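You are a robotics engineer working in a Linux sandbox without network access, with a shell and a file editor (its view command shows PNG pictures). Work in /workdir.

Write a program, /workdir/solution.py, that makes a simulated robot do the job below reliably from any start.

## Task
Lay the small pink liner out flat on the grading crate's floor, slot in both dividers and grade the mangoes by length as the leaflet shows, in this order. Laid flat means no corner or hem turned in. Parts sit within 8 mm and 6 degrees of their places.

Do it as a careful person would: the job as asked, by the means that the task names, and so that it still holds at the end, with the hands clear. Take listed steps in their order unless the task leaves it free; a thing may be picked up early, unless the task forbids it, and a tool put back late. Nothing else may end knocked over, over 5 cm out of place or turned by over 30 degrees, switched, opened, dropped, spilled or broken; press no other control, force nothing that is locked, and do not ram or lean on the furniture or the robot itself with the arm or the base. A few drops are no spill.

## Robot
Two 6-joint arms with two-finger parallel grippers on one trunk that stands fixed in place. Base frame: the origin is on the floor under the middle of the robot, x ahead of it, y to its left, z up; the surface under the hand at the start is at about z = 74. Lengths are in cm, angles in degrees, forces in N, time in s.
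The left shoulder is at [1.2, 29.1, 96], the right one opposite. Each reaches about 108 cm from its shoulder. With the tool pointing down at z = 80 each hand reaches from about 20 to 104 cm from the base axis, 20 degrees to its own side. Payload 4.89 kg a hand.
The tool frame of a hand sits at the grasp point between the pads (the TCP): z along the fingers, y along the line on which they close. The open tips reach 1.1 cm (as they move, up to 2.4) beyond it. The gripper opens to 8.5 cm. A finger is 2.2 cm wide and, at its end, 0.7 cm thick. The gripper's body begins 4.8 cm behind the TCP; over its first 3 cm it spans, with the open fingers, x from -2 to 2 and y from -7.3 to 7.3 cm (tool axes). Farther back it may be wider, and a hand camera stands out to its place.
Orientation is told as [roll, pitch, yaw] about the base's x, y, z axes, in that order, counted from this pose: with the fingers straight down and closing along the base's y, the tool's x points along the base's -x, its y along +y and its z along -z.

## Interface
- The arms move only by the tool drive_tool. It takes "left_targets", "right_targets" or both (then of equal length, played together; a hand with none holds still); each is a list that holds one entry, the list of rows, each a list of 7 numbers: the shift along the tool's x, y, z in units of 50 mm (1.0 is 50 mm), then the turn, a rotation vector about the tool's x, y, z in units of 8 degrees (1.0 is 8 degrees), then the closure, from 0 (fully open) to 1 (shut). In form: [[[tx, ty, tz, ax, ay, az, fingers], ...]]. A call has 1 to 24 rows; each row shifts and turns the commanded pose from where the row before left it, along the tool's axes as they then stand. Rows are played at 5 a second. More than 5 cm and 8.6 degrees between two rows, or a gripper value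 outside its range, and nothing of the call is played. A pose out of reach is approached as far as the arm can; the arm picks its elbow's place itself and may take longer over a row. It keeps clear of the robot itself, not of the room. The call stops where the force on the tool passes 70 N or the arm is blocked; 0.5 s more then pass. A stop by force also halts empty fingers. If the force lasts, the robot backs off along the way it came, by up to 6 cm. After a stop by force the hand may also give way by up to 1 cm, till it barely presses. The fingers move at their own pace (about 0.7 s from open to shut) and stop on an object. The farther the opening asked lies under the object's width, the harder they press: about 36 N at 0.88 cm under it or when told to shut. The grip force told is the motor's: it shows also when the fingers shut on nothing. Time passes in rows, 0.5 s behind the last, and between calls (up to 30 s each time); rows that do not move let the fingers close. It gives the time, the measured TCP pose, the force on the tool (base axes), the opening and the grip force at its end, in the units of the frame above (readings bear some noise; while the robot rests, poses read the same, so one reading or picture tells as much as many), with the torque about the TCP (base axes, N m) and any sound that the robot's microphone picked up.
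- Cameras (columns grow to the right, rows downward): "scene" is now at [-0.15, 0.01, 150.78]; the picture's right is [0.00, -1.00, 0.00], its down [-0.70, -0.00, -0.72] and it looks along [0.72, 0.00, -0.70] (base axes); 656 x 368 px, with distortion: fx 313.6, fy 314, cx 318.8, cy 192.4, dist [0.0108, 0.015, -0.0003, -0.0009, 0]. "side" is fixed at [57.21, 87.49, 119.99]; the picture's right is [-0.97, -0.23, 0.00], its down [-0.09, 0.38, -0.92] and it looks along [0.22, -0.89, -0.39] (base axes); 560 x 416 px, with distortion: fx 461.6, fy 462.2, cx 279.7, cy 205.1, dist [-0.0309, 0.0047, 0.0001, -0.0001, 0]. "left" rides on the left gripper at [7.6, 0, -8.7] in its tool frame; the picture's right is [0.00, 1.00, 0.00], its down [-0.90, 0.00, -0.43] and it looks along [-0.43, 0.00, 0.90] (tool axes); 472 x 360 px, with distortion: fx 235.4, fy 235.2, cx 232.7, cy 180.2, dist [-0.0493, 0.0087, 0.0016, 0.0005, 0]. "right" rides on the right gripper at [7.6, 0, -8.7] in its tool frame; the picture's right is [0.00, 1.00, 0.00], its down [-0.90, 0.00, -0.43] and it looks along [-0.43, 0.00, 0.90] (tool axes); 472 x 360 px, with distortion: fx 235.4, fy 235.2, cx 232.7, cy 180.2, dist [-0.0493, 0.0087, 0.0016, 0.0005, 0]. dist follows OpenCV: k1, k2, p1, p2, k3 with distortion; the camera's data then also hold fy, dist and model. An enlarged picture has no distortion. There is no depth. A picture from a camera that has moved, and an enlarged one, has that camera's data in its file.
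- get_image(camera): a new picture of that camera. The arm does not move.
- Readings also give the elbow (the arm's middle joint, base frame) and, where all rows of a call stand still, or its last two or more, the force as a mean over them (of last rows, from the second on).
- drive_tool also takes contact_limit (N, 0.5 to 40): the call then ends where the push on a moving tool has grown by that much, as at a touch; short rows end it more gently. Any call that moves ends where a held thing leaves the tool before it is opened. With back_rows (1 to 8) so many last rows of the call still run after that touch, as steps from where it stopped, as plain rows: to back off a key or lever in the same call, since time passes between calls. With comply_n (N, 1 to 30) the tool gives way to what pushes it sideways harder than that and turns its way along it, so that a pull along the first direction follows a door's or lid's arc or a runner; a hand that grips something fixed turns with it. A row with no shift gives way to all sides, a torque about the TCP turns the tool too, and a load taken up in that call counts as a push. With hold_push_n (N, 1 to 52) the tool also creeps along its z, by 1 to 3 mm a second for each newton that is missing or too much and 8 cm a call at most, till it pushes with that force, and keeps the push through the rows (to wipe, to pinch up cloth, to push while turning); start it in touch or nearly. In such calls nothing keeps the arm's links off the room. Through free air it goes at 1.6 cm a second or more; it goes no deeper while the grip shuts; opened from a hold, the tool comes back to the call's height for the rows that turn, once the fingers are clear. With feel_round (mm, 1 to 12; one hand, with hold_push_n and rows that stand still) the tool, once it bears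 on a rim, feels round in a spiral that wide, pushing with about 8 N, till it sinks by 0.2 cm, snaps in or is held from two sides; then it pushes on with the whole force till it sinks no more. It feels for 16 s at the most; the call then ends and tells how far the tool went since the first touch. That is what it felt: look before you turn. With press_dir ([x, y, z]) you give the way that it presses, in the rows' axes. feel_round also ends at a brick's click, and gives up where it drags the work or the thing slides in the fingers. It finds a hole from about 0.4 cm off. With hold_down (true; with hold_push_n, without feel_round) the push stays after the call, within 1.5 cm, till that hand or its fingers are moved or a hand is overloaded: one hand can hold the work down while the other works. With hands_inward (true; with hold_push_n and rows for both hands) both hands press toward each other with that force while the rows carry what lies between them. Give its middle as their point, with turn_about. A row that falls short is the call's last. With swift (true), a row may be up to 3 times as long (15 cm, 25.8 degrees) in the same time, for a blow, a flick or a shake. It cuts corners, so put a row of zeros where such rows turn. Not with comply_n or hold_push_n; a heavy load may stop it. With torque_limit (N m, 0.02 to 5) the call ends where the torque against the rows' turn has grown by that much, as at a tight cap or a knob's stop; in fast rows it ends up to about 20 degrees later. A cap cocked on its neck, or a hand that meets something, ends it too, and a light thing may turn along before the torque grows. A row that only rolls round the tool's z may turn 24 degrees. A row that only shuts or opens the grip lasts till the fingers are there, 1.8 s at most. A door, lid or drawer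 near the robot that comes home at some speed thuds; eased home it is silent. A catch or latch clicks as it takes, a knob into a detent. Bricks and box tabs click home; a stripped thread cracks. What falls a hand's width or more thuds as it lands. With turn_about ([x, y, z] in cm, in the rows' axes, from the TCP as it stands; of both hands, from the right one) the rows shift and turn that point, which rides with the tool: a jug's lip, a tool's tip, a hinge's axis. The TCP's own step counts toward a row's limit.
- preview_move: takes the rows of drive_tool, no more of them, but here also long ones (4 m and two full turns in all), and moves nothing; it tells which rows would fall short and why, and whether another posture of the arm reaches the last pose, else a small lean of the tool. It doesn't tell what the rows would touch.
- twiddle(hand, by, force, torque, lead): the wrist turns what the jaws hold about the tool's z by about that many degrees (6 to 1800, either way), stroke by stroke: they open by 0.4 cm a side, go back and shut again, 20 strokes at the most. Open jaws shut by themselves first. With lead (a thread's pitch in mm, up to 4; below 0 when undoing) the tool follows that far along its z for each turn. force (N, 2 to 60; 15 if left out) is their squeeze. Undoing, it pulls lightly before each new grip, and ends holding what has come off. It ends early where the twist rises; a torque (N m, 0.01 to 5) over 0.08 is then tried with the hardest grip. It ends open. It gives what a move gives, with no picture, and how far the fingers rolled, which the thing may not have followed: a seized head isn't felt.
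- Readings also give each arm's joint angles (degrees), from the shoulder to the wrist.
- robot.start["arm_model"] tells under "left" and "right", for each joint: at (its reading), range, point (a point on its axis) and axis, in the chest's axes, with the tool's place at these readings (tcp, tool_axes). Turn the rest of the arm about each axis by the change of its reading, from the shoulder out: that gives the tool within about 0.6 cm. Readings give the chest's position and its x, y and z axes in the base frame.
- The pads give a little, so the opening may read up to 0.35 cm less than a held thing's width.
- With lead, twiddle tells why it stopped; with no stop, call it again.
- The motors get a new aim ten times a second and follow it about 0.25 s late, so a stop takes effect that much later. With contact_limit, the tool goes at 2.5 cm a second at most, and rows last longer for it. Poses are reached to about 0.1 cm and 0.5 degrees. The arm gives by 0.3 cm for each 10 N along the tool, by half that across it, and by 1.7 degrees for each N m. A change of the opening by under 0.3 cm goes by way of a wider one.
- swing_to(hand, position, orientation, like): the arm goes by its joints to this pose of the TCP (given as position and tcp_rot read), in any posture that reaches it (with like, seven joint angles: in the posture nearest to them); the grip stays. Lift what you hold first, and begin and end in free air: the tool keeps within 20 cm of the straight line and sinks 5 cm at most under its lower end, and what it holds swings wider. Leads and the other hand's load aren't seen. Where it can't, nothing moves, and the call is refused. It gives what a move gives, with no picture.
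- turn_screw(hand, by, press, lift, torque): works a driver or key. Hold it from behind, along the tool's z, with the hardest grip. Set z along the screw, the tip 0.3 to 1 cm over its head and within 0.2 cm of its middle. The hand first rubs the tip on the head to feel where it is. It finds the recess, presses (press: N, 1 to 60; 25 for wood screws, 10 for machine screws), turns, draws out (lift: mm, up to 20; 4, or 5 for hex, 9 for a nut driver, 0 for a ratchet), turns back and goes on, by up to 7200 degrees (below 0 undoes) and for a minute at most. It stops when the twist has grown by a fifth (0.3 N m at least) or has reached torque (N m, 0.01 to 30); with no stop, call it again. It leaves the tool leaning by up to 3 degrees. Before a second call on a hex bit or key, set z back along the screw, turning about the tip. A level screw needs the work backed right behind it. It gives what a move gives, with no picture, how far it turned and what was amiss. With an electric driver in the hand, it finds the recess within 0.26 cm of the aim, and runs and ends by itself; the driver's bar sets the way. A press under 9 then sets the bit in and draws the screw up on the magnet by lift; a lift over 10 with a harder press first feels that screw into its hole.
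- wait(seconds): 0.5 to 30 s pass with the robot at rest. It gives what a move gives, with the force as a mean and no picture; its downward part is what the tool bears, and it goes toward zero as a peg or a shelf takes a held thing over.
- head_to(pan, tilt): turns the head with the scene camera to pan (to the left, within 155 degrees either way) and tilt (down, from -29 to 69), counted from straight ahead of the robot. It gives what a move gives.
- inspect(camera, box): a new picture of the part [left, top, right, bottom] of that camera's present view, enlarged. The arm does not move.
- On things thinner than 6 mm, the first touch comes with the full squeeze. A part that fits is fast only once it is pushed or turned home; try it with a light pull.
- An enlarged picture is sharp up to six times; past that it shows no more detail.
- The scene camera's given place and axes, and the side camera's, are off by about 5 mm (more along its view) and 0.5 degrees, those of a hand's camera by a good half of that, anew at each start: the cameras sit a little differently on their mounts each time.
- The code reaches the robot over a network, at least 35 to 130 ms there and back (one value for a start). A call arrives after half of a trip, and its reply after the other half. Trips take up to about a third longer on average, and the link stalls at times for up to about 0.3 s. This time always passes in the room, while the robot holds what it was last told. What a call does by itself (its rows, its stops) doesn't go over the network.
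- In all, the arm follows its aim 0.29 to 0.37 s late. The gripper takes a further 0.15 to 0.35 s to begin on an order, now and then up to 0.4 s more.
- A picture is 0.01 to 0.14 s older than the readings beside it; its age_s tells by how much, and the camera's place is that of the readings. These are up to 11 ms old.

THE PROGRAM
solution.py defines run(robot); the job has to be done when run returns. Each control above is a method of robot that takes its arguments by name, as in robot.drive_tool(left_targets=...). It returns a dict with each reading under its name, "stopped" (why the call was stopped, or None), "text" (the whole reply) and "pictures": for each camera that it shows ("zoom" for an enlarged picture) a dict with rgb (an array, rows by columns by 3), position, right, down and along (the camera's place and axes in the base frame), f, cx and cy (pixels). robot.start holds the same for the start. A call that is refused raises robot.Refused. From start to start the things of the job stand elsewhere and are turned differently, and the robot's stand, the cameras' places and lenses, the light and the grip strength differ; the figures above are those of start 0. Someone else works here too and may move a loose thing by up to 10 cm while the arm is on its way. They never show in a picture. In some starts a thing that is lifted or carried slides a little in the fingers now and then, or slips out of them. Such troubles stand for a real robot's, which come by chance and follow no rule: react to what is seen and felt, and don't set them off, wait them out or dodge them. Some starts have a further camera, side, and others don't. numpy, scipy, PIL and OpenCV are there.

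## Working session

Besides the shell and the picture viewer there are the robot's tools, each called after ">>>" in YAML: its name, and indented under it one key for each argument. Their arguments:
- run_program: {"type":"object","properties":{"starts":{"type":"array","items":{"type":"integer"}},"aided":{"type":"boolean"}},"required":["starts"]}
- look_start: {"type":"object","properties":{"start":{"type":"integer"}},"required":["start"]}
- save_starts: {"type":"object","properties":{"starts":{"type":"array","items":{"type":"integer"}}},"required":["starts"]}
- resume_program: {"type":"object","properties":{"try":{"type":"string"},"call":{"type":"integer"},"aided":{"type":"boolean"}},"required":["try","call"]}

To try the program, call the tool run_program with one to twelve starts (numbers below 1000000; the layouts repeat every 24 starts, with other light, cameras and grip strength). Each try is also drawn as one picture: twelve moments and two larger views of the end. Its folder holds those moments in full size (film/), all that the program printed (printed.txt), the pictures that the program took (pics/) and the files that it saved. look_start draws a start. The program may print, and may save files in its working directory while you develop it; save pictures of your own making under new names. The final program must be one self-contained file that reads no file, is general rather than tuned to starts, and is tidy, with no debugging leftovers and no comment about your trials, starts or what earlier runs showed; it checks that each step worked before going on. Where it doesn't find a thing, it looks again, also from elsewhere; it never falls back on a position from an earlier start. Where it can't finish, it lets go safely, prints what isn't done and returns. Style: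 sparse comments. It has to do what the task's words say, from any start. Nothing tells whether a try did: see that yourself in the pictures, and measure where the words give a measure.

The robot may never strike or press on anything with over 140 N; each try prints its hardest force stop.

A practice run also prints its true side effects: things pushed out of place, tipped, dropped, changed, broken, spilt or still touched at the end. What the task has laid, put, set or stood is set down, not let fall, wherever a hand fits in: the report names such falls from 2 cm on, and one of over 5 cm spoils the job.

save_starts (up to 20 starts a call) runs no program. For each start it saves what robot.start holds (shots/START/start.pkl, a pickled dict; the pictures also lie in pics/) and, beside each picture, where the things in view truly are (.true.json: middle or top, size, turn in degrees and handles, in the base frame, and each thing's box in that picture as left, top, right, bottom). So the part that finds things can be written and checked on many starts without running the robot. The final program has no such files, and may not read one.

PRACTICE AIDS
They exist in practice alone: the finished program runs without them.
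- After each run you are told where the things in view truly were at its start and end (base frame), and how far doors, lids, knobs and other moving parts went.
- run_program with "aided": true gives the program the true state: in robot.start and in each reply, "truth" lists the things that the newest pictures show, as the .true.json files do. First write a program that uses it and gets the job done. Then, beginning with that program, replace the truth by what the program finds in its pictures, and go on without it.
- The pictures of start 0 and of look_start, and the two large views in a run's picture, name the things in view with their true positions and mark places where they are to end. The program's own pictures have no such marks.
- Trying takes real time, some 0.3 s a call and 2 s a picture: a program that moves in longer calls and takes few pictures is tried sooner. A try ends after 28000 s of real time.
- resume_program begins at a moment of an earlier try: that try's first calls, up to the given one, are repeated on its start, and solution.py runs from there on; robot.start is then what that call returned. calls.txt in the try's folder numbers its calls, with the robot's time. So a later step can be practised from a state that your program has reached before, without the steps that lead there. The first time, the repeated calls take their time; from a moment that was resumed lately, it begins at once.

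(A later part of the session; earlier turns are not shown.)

```bash
cd /workdir; cat dev/q3.py
```

```text
# ---------------------------------------------------------------- the job

def crosswise(crate):
    """Hand yaws that lay the crate's length across the picture."""
    yaw = wrap(yaw_of(crate) + 90, 180)
    return (yaw,) if abs(yaw) < 60 else (yaw, yaw + 180)


class Job:
    def __init__(self, robot):
        self.arms = Arms(robot)
        self.eyes = Eyes(robot, self.arms)
        self.scene = Scene()

    # ---- the crate

    def locate_crate(self, hand, guesses=()):
        """A view from above the crate, and the crate's pose in it."""
        for guess in chain(guesses, self.eyes.sightings(CRATE_PATCH)):
            for distance in (43, 46):
                view = self.eyes.look(hand, place(at_height(guess, FLOOR), (0, 0, 0)), distance, crosswise(guess))
                found = see_crate(view, at_height(guess, 0))
                if found is not None and agree(found, guess, 3, 10):
                    return view, found
                guess = guess if found is None else found
        raise Trouble('the crate cannot be found')

    def orient_crate(self, views, crate):
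        return max((crate, crate @ level(yaw=180)), key=lambda pose: sum(rib_contrast(view, pose) for view in views))

    def measure_crate(self):
        """Find the empty crate, and set the hand cameras right by the holes in its floor."""
        for distance in (30, 34, 37):
            view, crate = self.locate_crate('right')
            middle, views = place(crate, FLOOR * UP), [('right', view)]
            for hand, yaw, farther in (('right', 75, 0), ('right', -60, 0), ('left', -75, 0), ('left', 0, 6)):
                views.append((hand, self.eyes.look(hand, middle, distance + farther, (yaw,))))
            result = calibrate(views, crate)
            if result:
                crate, self.eyes.mounts = result
                self.scene.crate = self.orient_crate([view for _, view in views], crate)
                return
        raise Trouble("the crate's floor cannot be measured")

    def follow_crate(self, found):
        if not agree(found, self.scene.crate, 0.3, 0.7):
            self.scene.move_crate(facing(found, yaw_of(self.scene.crate)))

    def check_crate(self, hand='right'):
        view, found = self.locate_crate(hand, [self.scene.crate])
        self.follow_crate(found)
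        return view

    # ---- the liner

    def find_liner(self, guesses=()):
        """A view of the liner lying flat on the table, and its pose there."""
        for guess in chain(guesses, self.eyes.sightings(LINER_PATCH)):
            for nearer in (9, 12):
                view = self.eyes.look('left', guess[:3, 3] - (nearer, 0, 0), 29 + nearer)
                sheet = see_flat_liner(view, guess)
                if sheet is not None:
                    return view, facing(sheet, 0)
        raise Trouble('the liner is not found lying flat')

    def slide(self, hand, sheet, goal):
        """Press on the middle of the sheet with both fingertips and slide it to the goal."""
        arms, yaw = self.arms, wrap(yaw_of(sheet), 90)
        on_sheet = tool(sheet[:3, 3], yaw=yaw)
        if not arms.travel(hand, shifted(on_sheet, 10 * UP), FULL_OPENING):
            return
        there = fit(self.eyes.view(hand), LINER_SHAPE, sheet, 2.5)
        if there.support < 0.2 or apart(there.pose, sheet) > 1.5:
            return
        if arms.touch(hand, on_sheet, 2) < 2:
            end = tool((*goal[:2, 3], arms.pose(hand)[2, 3]), yaw=yaw + wrap(yaw_of(goal) - yaw_of(sheet)))
            arms.move(hand, (None, None, 2), (end, None, 4), (None, None, 2), step=1.0, turn=3, hold_push_n=3)
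        arms.back_out(hand, 4)

    def scoop(self, sheet):
        """Take the hem that overhangs the table between the pads and lift the sheet; True if it hangs there."""
        arms, hem = self.arms, sheet @ level(-LINER[0] / 2)

        def jaws(x, z, tilt=47):
            return hem @ tool((x, 0, z), -tilt, 0, 90)

        closing = [(jaws(4 - 2.3 * k, 1 + 1.6 * k), 7 * (1 - k)) for k in np.linspace(0.1, 1, 10)]
        if (arms.travel('left', jaws(2, 14, 20), 7.0) and arms.move('left', jaws(0.2, 6), jaws(0.2, 1))
                and arms.move('left', jaws(4, 1), step=1.0) and arms.move('left', *closing, (None, 0, 3))
                and arms.holds('left') and arms.move('left', jaws(4, 12), jaws(10, 24, 40), jaws(16, 44, 35), step=2.0)):
            return arms.holds('left')
        arms.grip('left', 7.0)
        arms.move('left', shifted(arms.pose('left'), (-5, 0, 3)), step=2.0)
        return False

    def pick_up_liner(self):
        edge, known = None, []
        for _ in range(7):
            view, sheet = self.find_liner(known)
            known = [sheet]
            edge = see_table_edge(view, sheet) if edge is None else edge
            if edge is None:
                known = [sheet @ level(-4)]
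                continue
            overhanging = edge @ level(LINER[0] / 2 - 6.0, local(edge, sheet[:3, 3])[1])
            if not agree(sheet, overhanging, 1.0, 5):
                self.slide('left', sheet, overhanging)
                known = [overhanging @ level(3)]
            elif self.scoop(sheet):
                return
        raise Trouble('the liner cannot be picked up')

    def spread_liner(self):
        """Land the hanging sheet's free end at the crate's far end and lay it down backward."""
        arms = self.arms
        lane = facing(at_height(self.scene.crate, FLOOR), -45)

        def over(x, z, tilt, y=0.0):
            return lane @ tool((x, y, z), -tilt, 0, 90)

        arms.make_room('left')
        if arms.move('left', over(-9, 43, 37, -1), (None, None, 3), step=2.0, turn=4):
            arms.move('left', over(-4, 35.5, 37, -1), over(0, 30.5, 37, -1), over(-8, 28, 40, -1),
                      over(-14, 24, 44, -0.5), over(-15.5, 19, 50), over(-11.8, 12.8, 55), step=1.2)
        arms.move('left', (over(-11.8, 12.8, 48), 2.5, 3), (over(-11.8, 12.8, 30), 6.0, 4),
                  (over(-12.2, 13, 0), FULL_OPENING), (None, None, 2), over(-12.2, 18, 0), step=1.0, turn=4)

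    def centre_liner(self):
        for shift, turn in ((0.3, 1.0), (0.4, 1.5), (0.5, 2.0), (0.6, 3.0)):
            view = self.check_crate()
            goal = at_height(self.scene.crate, FLOOR)
            sheet = see_flat_liner(view, goal)
            if sheet is not None and agree(sheet, goal, shift, turn):
                return True
            if sheet is not None:
                self.slide('right', sheet, goal)
        return False

    def lay_liner(self):
        self.measure_crate()
        self.pick_up_liner()
        self.check_crate()
        self.spread_liner()
        if not self.centre_liner():
            raise Trouble('the liner does not lie flat in the crate')

    # ---- the dividers

    def find_spare_dividers(self):
        scene = self.scene
        wanted = len(SLOTS) - len(scene.slotted)
        for guess in chain(scene.spare[:1], self.eyes.sightings(HOLDER_PATCH, scene.crate)):
            for aside in (4, -7, 7):
                found = see_spare_dividers(self.eyes.look('left', guess[:3, 3] + (0, aside, 0), 34), scene)
                if len(found) >= wanted:
                    scene.spare = sorted(found[:wanted], key=lambda pose: apart(pose, scene.crate))
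                    return
        raise Trouble('a divider cannot be found standing')

    def see_grasp(self, hand, grasp):
        """How the divider really sits in the hand, as the other hand's camera shows it."""
        expected = self.arms.pose(hand) @ np.linalg.inv(grasp)
        guesses = [expected @ level(x, 0, z) for x, z in product((0, -3, 3), (0, -2))]
        for distance, slant in ((32, 0.6), (36, 1.0), (28, 0.8)):
            view = self.eyes.look_sideways(OTHER[hand], expected[:3, 3], distance, slant)
            found = best_fit(view, DIVIDER_SHAPE, guesses, reach=2.0, free=(0, 2, 4))
            if found.support > 0.4:
                return np.linalg.inv(found.pose) @ self.arms.pose(hand)
        return grasp

    def take_divider(self, source, hop):
        arms, hand, taking = self.arms, hop.hand, source @ hop.grasp
        arms.make_room(hand)
        if not arms.travel(hand, shifted(taking, 5 * UP), DIVIDER_OPENING):
            return False
        if arms.touch(hand, taking, 5, step=1.0) < 0.6:
            arms.grip(hand, 0)
            if arms.holds(hand) and arms.move(hand, at_height(source, CLEAR) @ hop.grasp, step=1.5):
                return True
            arms.grip(hand, DIVIDER_OPENING)
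        arms.back_out(hand)
        return False

    def insert_divider(self, hop, slot):
        """Lower the held divider into its slot and let go just above its seat: pressing would shift the liner."""
        arms, hand, grasp = self.arms, hop.hand, hop.grasp
        for tries_left in reversed(range(4)):
            goal = facing(self.scene.slot(slot), yaw_of(hop.goal))
            above = at_height(goal, CLEAR)
            shown = facing(level(*above[:3, 3]), yaw_of(arms.pose(hand) @ np.linalg.inv(grasp)))
            arms.travel(hand, (above if abs(wrap(yaw_of(above), 180)) < 30 else shown) @ grasp, step=3)
            if not arms.holds(hand):
                break
            grasp = self.see_grasp(hand, grasp)
            arms.travel(hand, above @ grasp, step=3)
            if arms.touch(hand, shifted(goal, 0.25 * UP) @ grasp, 4) < 0.4 or not arms.holds(hand) or not tries_left:
                break
            arms.move(hand, at_height(arms.pose(hand), (above @ grasp)[2, 3] + 2), step=1.5)
            self.check_crate(OTHER[hand])
            arms.make_room(hand)
        arms.grip(hand, DIVIDER_OPENING)
        arms.back_out(hand, 8)

    def slot_dividers(self):
        scene = self.scene
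        far, near = sorted(SLOTS, key=lambda x: -apart(scene.slot(x), level(*SHOULDER['left'])))
        for _ in range(7):
            view = self.check_crate()
            scene.slotted = [x for x in SLOTS if slot_filled(view, scene.slot(x))]
            if len(scene.slotted) == len(SLOTS):
                scene.spare = []
                return
            if near in scene.slotted:
                source, slot, scene.slotted = scene.slot(near), far, []
                hop = divider_hop(scene, 'right', source, slot)
            else:
                self.find_spare_dividers()
                source, slot = scene.spare.pop(0), far
                hop = divider_hop(scene, 'left', source, slot)
                # Where the far slot is beyond the left arm, the right one takes the divider on from the near slot.
                if far in scene.slotted or hop.value < -1.7:
                    slot, hop = near, divider_hop(scene, 'left', source, near)
            if not np.isfinite(hop.value):
                raise Trouble('a divider or its slot is out of reach')
            if self.take_divider(source, hop):
                self.insert_divider(hop, slot)
        raise Trouble('a divider does not go into its slot')

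    # ---- the mangoes

    def note_mangoes(self, view, bay=None):
        scene = self.scene
        seen = see_mangoes(view, scene, bay)
        unseen = [mango for mango in scene.mangoes
                  if scene.bay_of(mango.pose) is not bay or not plain_to_see(view, mango, scene)]
        scene.mangoes = seen + [mango for mango in unseen if all(apart(mango.pose, other.pose) > 3.5 for other in seen)]

    def look_into_bay(self, grade):
        scene, yaw = self.scene, yaw_of(self.scene.crate)
        view = self.eyes.look('right', scene.berth(grade, 0)[:3, 3], 28, (yaw, yaw + 180))
        rim = fit(view, CRATE_SHAPE, scene.crate, 1.0)
        if rim.support < 0.25 or not agree(rim.pose, scene.crate, 0.5, 1.2):
            self.check_crate()
            yaw = yaw_of(scene.crate)
            view = self.eyes.look('right', scene.berth(grade, 0)[:3, 3], 28, (yaw, yaw + 180))
        self.note_mangoes(view, grade)

    def look_at(self, pose, distance=28):
        if self.scene.in_crate(pose):
            self.look_into_bay(self.scene.bay_of(pose))
        else:
            hand, target = 'right' if pose[1, 3] < 15 else 'left', at_height(pose, FLOOR + 2)[:3, 3]
            self.note_mangoes(self.eyes.look(hand, target, distance, (0, 150, -150)))

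    def find_mangoes(self, likely=()):
        """Look at the likely places, then wherever something netted shows, till all mangoes are known."""
        scene = self.scene
        guesses = chain(likely, self.eyes.sightings(MANGO_PATCH, scene.crate), (scene.berth(grade, 0) for grade in GRADES))
        while any(len(scene.of(grade)) < len(ROWS) for grade in GRADES):
            guess = next(guesses, None)
            if guess is None:
                raise Trouble('a mango cannot be found')
            misgraded = any(len(scene.of(grade)) > len(ROWS) for grade in GRADES)
            if misgraded or scene.in_crate(guess) or all(apart(guess, mango.pose) > 4 for mango in scene.mangoes):
                self.look_at(guess, 32)

    def take_mango(self, mango, hop, opening):
        arms, hand, taking = self.arms, hop.hand, mango.pose @ hop.grasp
        arms.make_room(hand)
        if not arms.travel(hand, shifted(taking, 9 * way_out(taking)), opening):
            return False
        there = fit(self.eyes.view(hand), mango_shape(mango.grade, mango.side), mango.pose)
        if there.support < 0.2 or not agree(there.pose, mango.pose, 0.9, 12):
            return False
        if arms.touch(hand, taking, 4, step=1.0) < 0.5 and arms.grip_softly(hand, mango.grade.pinch):
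            return True
        self.release(hand, opening)
        return False

    def release(self, hand, opening):
        self.arms.grip(hand, opening)
        self.arms.back_out(hand)

    def set_down(self, hand, putting):
        """Carry the held mango to a tool pose; False if it is lost or meets something on the way down."""
        arms, here = self.arms, self.arms.pose(hand)
        if apart(here, putting) < 5 and abs(here[2, 3] - putting[2, 3]) < 1 and here[:3, 0] @ putting[:3, 0] > 0.95:
            there = arms.move(hand, shifted(here, UP), shifted(putting, UP), step=1.0)
        else:
            there = arms.move(hand, shifted(here, 3 * UP), step=1.5) and arms.travel(hand, raised(hand, putting), step=3)
        return there and arms.holds(hand) and arms.touch(hand, shifted(putting, -0.1 * UP), 5) < 1.2

    def carry_mango(self, mango, hop, planner):
        """True if the mango was let go at the hop's goal; if that is blocked, it is put back."""
        arms, hand, source = self.arms, hop.hand, mango.pose
        if not self.take_mango(mango, hop, planner.opening(source)):
            return False
        for goal, landing in ((hop.goal, planner.landing(hop.goal)), (source, source)):
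            if arms.holds(hand) and self.set_down(hand, landing @ hop.grasp):
                self.release(hand, planner.opening(goal))
                mango.pose = goal
                return goal is hop.goal
        arms.let_go(hand)
        return False

    def fill_bay(self, grade):
        scene, setbacks = self.scene, 0
        for _ in range(16):
            moves = next_moves(scene, grade)
            if not moves:
                return
            mango, row = max(moves, key=lambda move: MangoPlanner(scene, move[0], setbacks).plan(move[1]).value)
            likely = [mango.pose]
            if not scene.in_crate(mango.pose):
                self.look_at(mango.pose)
                mango = next((other for other in scene.of(grade) if apart(other.pose, mango.pose) < 2), None)
            if mango:
                planner = MangoPlanner(scene, mango, setbacks)
                hop = planner.plan(row)
                if not np.isfinite(hop.value):
                    raise Trouble(f'a {grade.name} mango cannot be gripped or brought to its place')
                setbacks = 0 if self.carry_mango(mango, hop, planner) else setbacks + 1
                likely.insert(0, self.arms.pose(hop.hand))
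                if setbacks:
                    self.check_crate()
                self.look_at(mango.pose)
            self.find_mangoes(likely)
        raise Trouble(f'the {grade.name} mangoes do not come to lie in their places')

    def grade_mangoes(self):
        scene = self.scene
        self.find_mangoes()
        between = {tuple((a.pose[:2, 3] + b.pose[:2, 3]) / 2) for a, b in product(scene.mangoes, repeat=2)}
        scene.spots = [spot for spot in sorted(between) if reachable('right', tool((*spot, CLEAR)))]
        for grade in GRADES:
            self.fill_bay(grade)
        for grade in GRADES:
            self.look_into_bay(grade)
            self.find_mangoes()
            self.fill_bay(grade)


def run(robot):
    job = Job(robot)
    steps = [('laying the liner', job.lay_liner), ('slotting in the dividers', job.slot_dividers),
             ('grading the mangoes', job.grade_mangoes)]
    try:
        while steps:
            steps[0][1]()
            steps.pop(0)
    except (Trouble, robot.Refused) as trouble:
        print(f'Not done: {", ".join(name for name, _ in steps)} ({trouble}).')
    for hand in SHOULDER:
        job.arms.let_go(hand)
    for hand in SHOULDER:
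        job.arms.rest(hand)
```

```bash
cd /workdir; cat dev/q1.py
```

```text
"""Line the grading crate, slot in its two dividers and grade nine mangoes by length.

Lengths are in cm, angles in degrees; poses are 4x4 matrices in the base frame.
The crate's own x runs from the bay of the long mangoes to that of the short ones.
"""
from dataclasses import dataclass, field
from itertools import chain, product

import cv2
import numpy as np
from scipy.optimize import least_squares
from scipy.spatial.transform import Rotation

TABLE, FLOOR, RIM = 74.0, 74.8, 85.0
LINER = (33.0, 21.0)
DIVIDER = (23.6, 0.4, 9.4)
SLOTS = (-3.85, 7.9)
IN_HOLDER, SEATED = 79.1, 79.55
ROWS = (-7.5, 7.7, 0.1)

FULL_OPENING = 8.54
DIVIDER_OPENING = 2.4
SPAN = 80.6
CLEAR = RIM + 7.0
CAMERA = np.array([7.6, 0.0, -8.7])
DOWN = np.diag([-1.0, 1.0, -1.0])
UP = np.array([0.0, 0.0, 1.0])
SHOULDER = {'left': np.array([6.0, 42.0, 96.0]), 'right': np.array([6.0, -42.0, 96.0])}
REST = {'left': (56.0, 48.0, 105.0), 'right': (52.0, -50.0, 105.0)}
OTHER = {'left': 'right', 'right': 'left'}


@dataclass(frozen=True)
class Grade:
    name: str
    length: float
    width: float
    height: float
    middle: float  # height of its middle as it lies
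    nod: float     # how far its stem end dips as it lies
    heel: float    # tilt to set it down with, so that it does not rock over
    pinch: float   # opening that holds it without a bruise
    bay: float


GRADES = (Grade('long', 12.2, 5.8, 5.3, middle=2.5, nod=0, heel=-1.5, pinch=5.06, bay=-10.85),
          Grade('medium', 10.2, 5.3, 4.9, middle=2.3, nod=0, heel=-4, pinch=4.61, bay=2.0),
          Grade('short', 8.3, 4.8, 4.5, middle=2.1, nod=7, heel=3, pinch=4.18, bay=12.9))


@dataclass(eq=False)
class Mango:
    grade: Grade
    pose: np.ndarray
    side: int = 1


class Trouble(Exception):
    """A step cannot be finished."""


# ---------------------------------------------------------------- geometry

def turned(axes, angles):
    return Rotation.from_euler(axes, angles, degrees=True).as_matrix()


def frame(position=(0, 0, 0), rotation=np.eye(3)):
    pose = np.eye(4)
    pose[:3, :3], pose[:3, 3] = rotation, position
    return pose


def level(x=0.0, y=0.0, z=0.0, yaw=0.0):
    return frame((x, y, z), turned('z', yaw))


def tool(position, roll=0.0, pitch=0.0, yaw=0.0):
    return frame(position, turned('xyz', (roll, pitch, yaw)) @ DOWN)


def shifted(pose, by):
    return frame(pose[:3, 3] + by, pose[:3, :3])


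def at_height(pose, z):
    return shifted(pose, (z - pose[2, 3]) * UP)


def place(pose, points):
    return np.asarray(points) @ pose[:3, :3].T + pose[:3, 3]


def local(pose, points):
    return (np.asarray(points) - pose[:3, 3]) @ pose[:3, :3]


def wrap(angle, period=360.0):
    return (angle + period / 2) % period - period / 2


def yaw_of(pose):
    return np.degrees(np.arctan2(pose[1, 0], pose[0, 0]))


def facing(pose, yaw):
    """The pose, turned half round if that brings it nearer to the yaw."""
    return pose if abs(wrap(yaw_of(pose) - yaw)) <= 90 else pose @ level(yaw=180)


def apart(a, b):
    return np.hypot(*(a[:2, 3] - b[:2, 3]))


def agree(a, b, shift, turn):
    return apart(a, b) < shift and abs(wrap(yaw_of(a) - yaw_of(b))) < turn


def unit(v):
    return v / np.linalg.norm(v, axis=-1, keepdims=True)


def box(length, width, height=0.0):
    return np.array(list(product((-0.5, 0.5), repeat=3))) * (length, width, height)


# ---------------------------------------------------------------- reach

def arm_state(hand, poses):
    """Shoulder-to-wrist distance, heading of the arm and angle of the last joint."""
    axis = poses[..., :3, 2]
    wrist = poses[..., :3, 3] - 24.21 * axis - SHOULDER[hand]
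    offset = np.arcsin(np.minimum(1.0, 13.35 / np.hypot(wrist[..., 0], wrist[..., 1])))
    heading = np.arctan2(wrist[..., 1], wrist[..., 0]) + np.sign(SHOULDER[hand][1]) * offset
    cos, sin = np.cos(heading), np.sin(heading)
    link = unit(np.cross(axis, np.stack([-sin, cos, 0 * sin], -1)))
    joint = wrist - 10.0 * link
    span = np.hypot(joint[..., 0] * cos + joint[..., 1] * sin, joint[..., 2])
    last = np.arctan2(-(poses[..., :3, 1] * link).sum(-1), -(poses[..., :3, 0] * link).sum(-1))
    return span, np.degrees(heading), np.degrees(last)


def reachable(hand, poses):
    span, _, last = arm_state(hand, poses)
    across = -np.sign(SHOULDER[hand][1]) * poses[..., 1, 3]
    return (span < SPAN) & (np.abs(last) < 170) & (across < 27)


def homeward(hand, point):
    return unit((SHOULDER[hand] - point) * (1, 1, 0))


def raised(hand, pose):
    """The pose at travelling height, drawn in toward the shoulder if it is out of reach there."""
    pose = at_height(pose, max(pose[2, 3], CLEAR))
    return shifted(pose, 1.1 * max(0.0, arm_state(hand, pose)[0] - SPAN) * homeward(hand, pose[:3, 3]))


def leaning(position, lean, twist):
    """Tool pose turned about the vertical and then leant over by a horizontal rotation vector."""
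    return frame(position, Rotation.from_rotvec((*lean, 0), degrees=True).as_matrix() @ turned('z', twist) @ DOWN)


def unwound(hand, pose):
    """Position, lean and twist of a tool pose, the twist within the wrist's own range."""
    lean = np.cross(pose[:3, 2], UP)[:2]
    lean = lean * np.degrees(np.arccos(min(1.0, -pose[2, 2]))) / max(np.linalg.norm(lean), 1e-9)
    twist = yaw_of(DOWN @ leaning((0, 0, 0), lean, 0)[:3, :3].T @ pose[:3, :3] @ DOWN)
    _, heading, last = arm_state(hand, pose)
    return np.r_[pose[:3, 3], lean, heading + last + wrap(twist - heading - last)]


def view_pose(hand, target, distance, yaws, back, least_lean=0):
    """A reachable pose that aims the hand's camera at the target, leaning back no more than it must."""
    for lean, yaw in product(range(least_lean, 70, 3), yaws):
        tipped = Rotation.from_rotvec(lean * np.cross(UP, back), degrees=True).as_matrix()
        rotation = tipped @ turned('yz', (12, yaw)) @ DOWN
        pose = frame(target + distance * tipped @ UP - rotation @ CAMERA, rotation)
        pose = at_height(pose, max(pose[2, 3], CLEAR - 1))
        if reachable(hand, pose):
            return pose
    return None


# ---------------------------------------------------------------- clearance

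def fingertip(opening):
    """How far the fingers reach beyond the tool point."""
    return np.sqrt(5.75 ** 2 - (opening / 2 - 0.57) ** 2) - 3.3


def finger_outline(opening):
    """Half depth, y and z along the outside of a finger, from its tip to its knuckle."""
    pad, tip, shut = opening / 2, fingertip(opening), 1 - opening / FULL_OPENING
    finger = [(1.1, pad + out, tip - up) for out, up in ((0, 0), (0.75, 0), (1.0, 1), (1.3, 2))]
    finger += [(1.5, pad + 2.1, tip - 3.5)]
    joint, knuckle = (1.9, pad + 3.15, tip - 4.8), (1.9, 6.8 - 0.7 * shut ** 2, 2.4 * shut - 9.2)
    return np.vstack([finger, np.linspace(joint, knuckle, 4)])


def hand_points(opening):
    points = [(k * half, side * y, z) for half, y, z in finger_outline(opening)
              for k in (-1, 0, 1) for side in (-1, 1)]
    points += [(3.75 * np.cos(a), 3.75 * np.sin(a), z)
               for a in np.linspace(0, 2 * np.pi, 16, endpoint=False) for z in (-7, -10)]
    points += list(product((-5.9, -4.8, 6.3, 7.4, 8.5, 9.5), (-1.4, 1.4), (-8.4,)))
    points += list(product((-5.9, 9.5), (-1.4, 1.4), (-10, -12)))
    return np.array(points)


def rounded_distance(x, y, half_x, half_y, radius):
    dx, dy = np.abs(x) - half_x + radius, np.abs(y) - half_y + radius
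    return np.hypot(np.maximum(dx, 0), np.maximum(dy, 0)) + np.minimum(np.maximum(dx, dy), 0) - radius


def crate_distance(crate, points):
    x, y, z = np.moveaxis(local(crate, points), -1, 0)
    flare = 0.07 * (np.minimum(z, RIM) - RIM)
    inside = rounded_distance(x, y, 18.4 + flare, 12.7 + flare, 2.9)
    outside = rounded_distance(x, y, 20.2, 14.5, 4.4)
    side, above = np.maximum(-inside, outside), z - RIM
    wall = np.hypot(np.maximum(side, 0), np.maximum(above, 0)) + np.minimum(np.maximum(side, above), 0)
    return np.minimum(wall, np.maximum(outside, z - FLOOR))


def divider_distance(pose, points):
    d = np.abs(local(pose, points)) - np.array(DIVIDER) / 2 - (0, 0.25, 0)
    return np.linalg.norm(np.maximum(d, 0), axis=-1) + np.minimum(d.max(-1), 0)


def mango_distance(mango, points):
    grade = mango.grade
    x, y, z = np.moveaxis(local(mango.pose, points), -1, 0)
    x = np.maximum(np.abs(x) - (grade.length - grade.width) / 2, 0)
    return np.sqrt(x ** 2 + y ** 2 + z ** 2) - grade.width / 2


@dataclass
class Scene:
    """What is known to stand on the table."""
    crate: np.ndarray = None
    slotted: list = field(default_factory=list)
    spare: list = field(default_factory=list)
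    mangoes: list = field(default_factory=list)
    spots: list = field(default_factory=list)

    def slot(self, x):
        return self.crate @ level(x, 0, SEATED, 90)

    def berth(self, grade, row):
        return self.crate @ level(grade.bay, row, FLOOR + grade.middle)

    def in_crate(self, pose):
        x, y, _ = local(self.crate, pose[:3, 3])
        return abs(x) < 20.2 and abs(y) < 14.5

    def bay_of(self, pose):
        """The grade whose bay the pose lies in, or None."""
        return GRADES[np.searchsorted(SLOTS, local(self.crate, pose[:3, 3])[0])] if self.in_crate(pose) else None

    def of(self, grade):
        return [mango for mango in self.mangoes if mango.grade is grade]

    def move_crate(self, pose):
        for mango in self.mangoes:
            if self.in_crate(mango.pose):
                mango.pose = pose @ np.linalg.inv(self.crate) @ mango.pose
        self.crate = pose

    def around(self, pose, without=None):
        """The part of the scene that a hand at the pose could touch."""
        return Scene(self.crate, [x for x in self.slotted if apart(self.slot(x), pose) < 29],
                     [divider for divider in self.spare if apart(divider, pose) < 29],
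                     [mango for mango in self.mangoes if mango is not without and apart(mango.pose, pose) < 19])

    def distance(self, points):
        found = [points[..., 2] - TABLE, crate_distance(self.crate, points)]
        found += [divider_distance(pose, points) for pose in chain(map(self.slot, self.slotted), self.spare)]
        found += [mango_distance(mango, points) for mango in self.mangoes]
        return np.min(found, axis=0)


def way_out(poses):
    """Upward direction that keeps the open pads sliding in their own plane."""
    across = poses[..., :3, 1]
    return unit(UP - across[..., 2:] * across)


def clearances(hand, poses, opening, scene, top):
    """Least gap around the open hand at each pose and on its way up to the top; -1 where out of reach."""
    above = poses.copy()
    above[:, 2, 3] = top
    gaps = np.where(reachable(hand, poses) & reachable(hand, above), np.inf, -1.0)
    shape, outward = hand_points(opening), way_out(poses)
    for lift, along in ((0, UP), (2, outward), (4.5, outward), (2.5, UP), (5, UP)):
        live = gaps > -0.3
        if live.any():
            origins = (poses[:, :3, 3] + lift * along)[live]
            points = shape @ poses[live, :3, :3].transpose(0, 2, 1) + origins[:, None]
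            gaps[live] = np.minimum(gaps[live], scene.distance(points).min(1))
    return gaps


# ---------------------------------------------------------------- planning

@dataclass
class Hop:
    """One pick and place; the grasp is the tool's pose in the carried thing's frame."""
    value: float
    hand: str
    grasp: np.ndarray
    goal: np.ndarray


def best_of(options):
    return max(options, key=lambda hop: hop.value)


def best_hop(hand, grasps, costs, gaps, source, goal):
    wrist = np.abs(arm_state(hand, source @ grasps)[2]) + np.abs(arm_state(hand, goal @ grasps)[2])
    values = np.minimum(gaps, 0.5) + 4 * np.minimum(gaps - 0.25, 0) - 0.75 - costs - 0.0003 * wrist
    values[gaps <= -0.3] = -np.inf
    return Hop(values.max(), hand, grasps[values.argmax()], goal)


def divider_hop(scene, hand, source, slot):
    options = list(product((0, 180), range(-25, 26, 5), range(-4, 5)))
    grasps = np.array([frame((along, 0, DIVIDER[2] / 2 - 0.4), turned('yz', (pitch, flip)) @ DOWN)
                       for flip, pitch, along in options])
    costs = np.array([0.006 * abs(pitch) + 0.04 * abs(along) for _, pitch, along in options])
    taking, *putting = [clearances(hand, pose @ grasps, DIVIDER_OPENING, scene, CLEAR + 4.5)
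                        for pose in (source, scene.slot(slot), scene.slot(slot) @ level(yaw=180))]
    return best_of(best_hop(hand, grasps, costs, np.minimum(taking, gaps), source, scene.slot(slot) @ level(yaw=turn))
                   for gaps, turn in zip(putting, (0, 180)))


class MangoPlanner:
    """Finds how to bring a mango to its row, by way of the bay's middle or a free spot if need be."""

    def __init__(self, scene, mango, setbacks=0):
        self.scene, self.mango, self.known = scene, mango, {}
        options = [option for option in product((0, 180), range(-24, 25, 4), range(-54, 55, 6), (1.4, 1.0, 0.6))
                   if abs(option[1]) + abs(option[2]) < 64]
        flip, roll, pitch, depth = np.transpose(options)
        self.grasps = np.tile(np.eye(4), (len(options), 1, 1))
        self.grasps[:, :3, :3] = turned('yxz', np.c_[pitch, roll, flip]) @ DOWN
        self.grasps[:, :3, 3] = (depth - fingertip(mango.grade.width - 0.3))[:, None] * self.grasps[:, :3, 2]
        self.costs = 0.004 * (np.abs(roll) + np.abs(pitch)) + 0.15 * (1.4 - depth) ** 2
        self.costs += 0.2 * setbacks * np.random.default_rng(setbacks).random(len(options))

    def opening(self, pose):
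        return self.mango.grade.width + (0.5 if self.scene.in_crate(pose) else 0.9)

    def landing(self, pose):
        return pose @ frame(rotation=turned('xy', self.mango.grade.heel * np.array([0.8, 0.6])))

    def gaps(self, hand, pose):
        key = hand, pose.tobytes()
            top = CLEAR if self.scene.in_crate(pose) else RIM
            self.known[key] = clearances(hand, pose @ self.grasps, self.opening(pose),
                                         self.scene.around(pose, self.mango), top)

    def first_hop(self, *goals):
        """The first of the hops through these poses, valued for them all."""
        hops = []
        for source, goal in zip((self.mango.pose, *goals), goals):
            gaps = {hand: np.minimum(self.gaps(hand, source), self.gaps(hand, self.landing(goal))) for hand in SHOULDER}
            hops.append(best_of(best_hop(hand, self.grasps, self.costs + 0.05 * (hand == 'left'), gaps[hand], source, goal)
                                for hand in SHOULDER))
        hops[0].value = sum(hop.value for hop in hops)
        return hops[0]

    def room(self, pose):
        grade = self.mango.grade
        spine = np.outer(np.linspace(-0.5, 0.5, 5), (grade.length - grade.width, 0, 0))
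        others = self.scene.around(pose, self.mango)
        return others.distance(place(at_height(pose, FLOOR + 4), spine)).min() - grade.width / 2

    def free_spots(self):
        for turn in (0, 60, -60, 120, -120):
            poses = [level(*spot, TABLE + self.mango.grade.middle, yaw_of(self.mango.pose) + turn)
                     for spot in self.scene.spots]
            yield from (pose for pose in sorted(poses, key=self.room)[-2:] if self.room(pose) > 0.6)

    def plan(self, row):
        """The next hop toward a row, or out of the way if there is no row."""
        hops = [Hop(-np.inf, 'right', None, None)]
        if row is None:
            hop = best_of(hops + [self.first_hop(spot) for spot in self.free_spots()])
            hop.value -= 2
            return hop
        goal, stage = (self.scene.berth(self.mango.grade, y) for y in (row, 0.55 * row))
        ways = [(goal,), (stage, goal)] if abs(row) > 1 and apart(self.mango.pose, stage) > 1.5 else [(goal,)]
        ways = [way for way in ways if min(map(self.room, way)) > 0]
        hops += [self.first_hop(*way) for way in ways]
        if best_of(hops).value < -0.9:
            hops += [self.first_hop(spot, *way) for spot, way in product(self.free_spots(), ways)]
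        return best_of(hops)


def next_moves(scene, grade):
    """(mango, row) pairs to choose from for this grade's bay; none when it is filled."""
    inside = [mango for mango in scene.of(grade) if scene.in_crate(mango.pose)]
    outside = [mango for mango in scene.of(grade) if mango not in inside]
    shift, turn = (0.45, 3.5) if outside else (0.55, 4.0)
    sitting = {mango: row for mango, row in product(inside, ROWS)
               if agree(mango.pose, scene.berth(grade, row), shift, turn)}
    rows = [row for row in ROWS if row not in sitting.values()]
    # The side rows go first, while the hand has room to lean over the middle.
    rows = [row for row in rows if abs(row) > 1] or rows
    moves = list(product([mango for mango in inside if mango not in sitting] or outside, rows))
    return moves and moves + [(mango, None) for mango in inside if abs(sitting.get(mango, 0)) < 1]


# ---------------------------------------------------------------- arms

class Arms:
    def __init__(self, robot):
        self.robot, self.state = robot, robot.start
        self.asked = {hand: min(self.width(hand), FULL_OPENING) for hand in SHOULDER}

    def pose(self, hand):
        return tool(self.state[hand + '_position'], *self.state[hand + '_tcp_rot'])

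    def width(self, hand):
        return self.state[hand + '_gripper_width']

    def squeeze(self, hand):
        return self.state[hand + '_gripper_force']

    def holds(self, hand):
        return self.squeeze(hand) > 1.5 and self.width(hand) > 0.08

    def miss(self, hand, goal):
        return np.linalg.norm(self.pose(hand)[:3, 3] - goal[:3, 3])

    def stations(self, hand, way, step, turn):
        here, opening, stations = self.pose(hand), self.asked[hand], []
        for leg in way:
            goal, wanted, least = (*leg, 1)[:3] if isinstance(leg, tuple) else (leg, None, 1)
            goal = here if goal is None else goal
            opening = opening if wanted is None else wanted
            start, end = unwound(hand, here), unwound(hand, goal)
            count = max(least, np.linalg.norm((end - start)[:3]) / step, np.linalg.norm((end - start)[3:]) / turn)
            stations += [(leaning(v[:3], v[3:5], v[5]), opening)
                         for v in np.linspace(start, end, int(np.ceil(count)) + 1)[1:]]
            here = goal
        return stations

    def move(self, hand, *way, step=4.0, turn=6.5, **limits):
        """Follow poses or (pose, opening[, least rows]), where None keeps; True unless the arm was stopped."""
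        stations = self.stations(hand, way, step, turn)
        for first in range(0, len(stations), 24):
            here, rows = self.pose(hand), []
            for pose, opening in stations[first:first + 24]:
                change = np.linalg.inv(here) @ pose
                shift, spin = change[:3, 3], Rotation.from_matrix(change[:3, :3]).as_rotvec(degrees=True)
                if np.linalg.norm(shift) > 4.99 or np.linalg.norm(spin) > 8.5:
                    return False
                rows.append([float(v) for v in (*shift / 5, *spin / 8, np.clip(1 - opening / FULL_OPENING, 0, 1))])
                here = pose
            self.state = self.robot.drive_tool(**{hand + '_targets': [rows]}, **limits)
            self.asked[hand] = opening
            if self.state['stopped']:
                return False
        return True

    def travel(self, hand, goal, opening=None, step=4.0):
        """Go up, across and down to a pose; True if it was reached."""
        here = self.pose(hand)
        way = [raised(hand, here)] if here[2, 3] < CLEAR - 1.5 else []
        if not self.move(hand, *way, (raised(hand, goal), opening), (goal, None, 2), step=step):
            return False
        if self.miss(hand, goal) > 0.3:
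            self.move(hand, (goal, None, 2))
        return self.miss(hand, goal) < 1.0

    def touch(self, hand, goal, force, step=0.5):
        """Move toward a pose till something is felt; gives the way that is left."""
        self.move(hand, goal, step=step, contact_limit=force)
        return self.miss(hand, goal)

    def grip(self, hand, opening):
        self.move(hand, (None, opening, 2))

    def grip_softly(self, hand, pinch):
        """Close on a tender thing just enough to carry it; False if nothing is there."""
        for under in (0, 0.45, 0.9):
            self.grip(hand, pinch - under)
            if self.squeeze(hand) > 3.5:
                break
        return self.holds(hand)

    def back_out(self, hand, by=5.0):
        here = self.pose(hand)
        self.move(hand, shifted(here, by * way_out(here)), step=1.5)

    def rest(self, hand):
        if self.miss(hand, tool(REST[hand])) > 1.0:
            self.travel(hand, tool(REST[hand]))

    def make_room(self, hand):
        """Take the other arm away, unless it is well out on its own side."""
        if -45 < self.pose(OTHER[hand])[1, 3] < 28:
            self.rest(OTHER[hand])

    def let_go(self, hand):
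        """Lower whatever the hand holds till it bears, and open."""
        if self.holds(hand):
            self.touch(hand, at_height(self.pose(hand), TABLE + 2.5), 3)
            self.grip(hand, min(self.width(hand) + 1.5, FULL_OPENING))
            self.back_out(hand)
```

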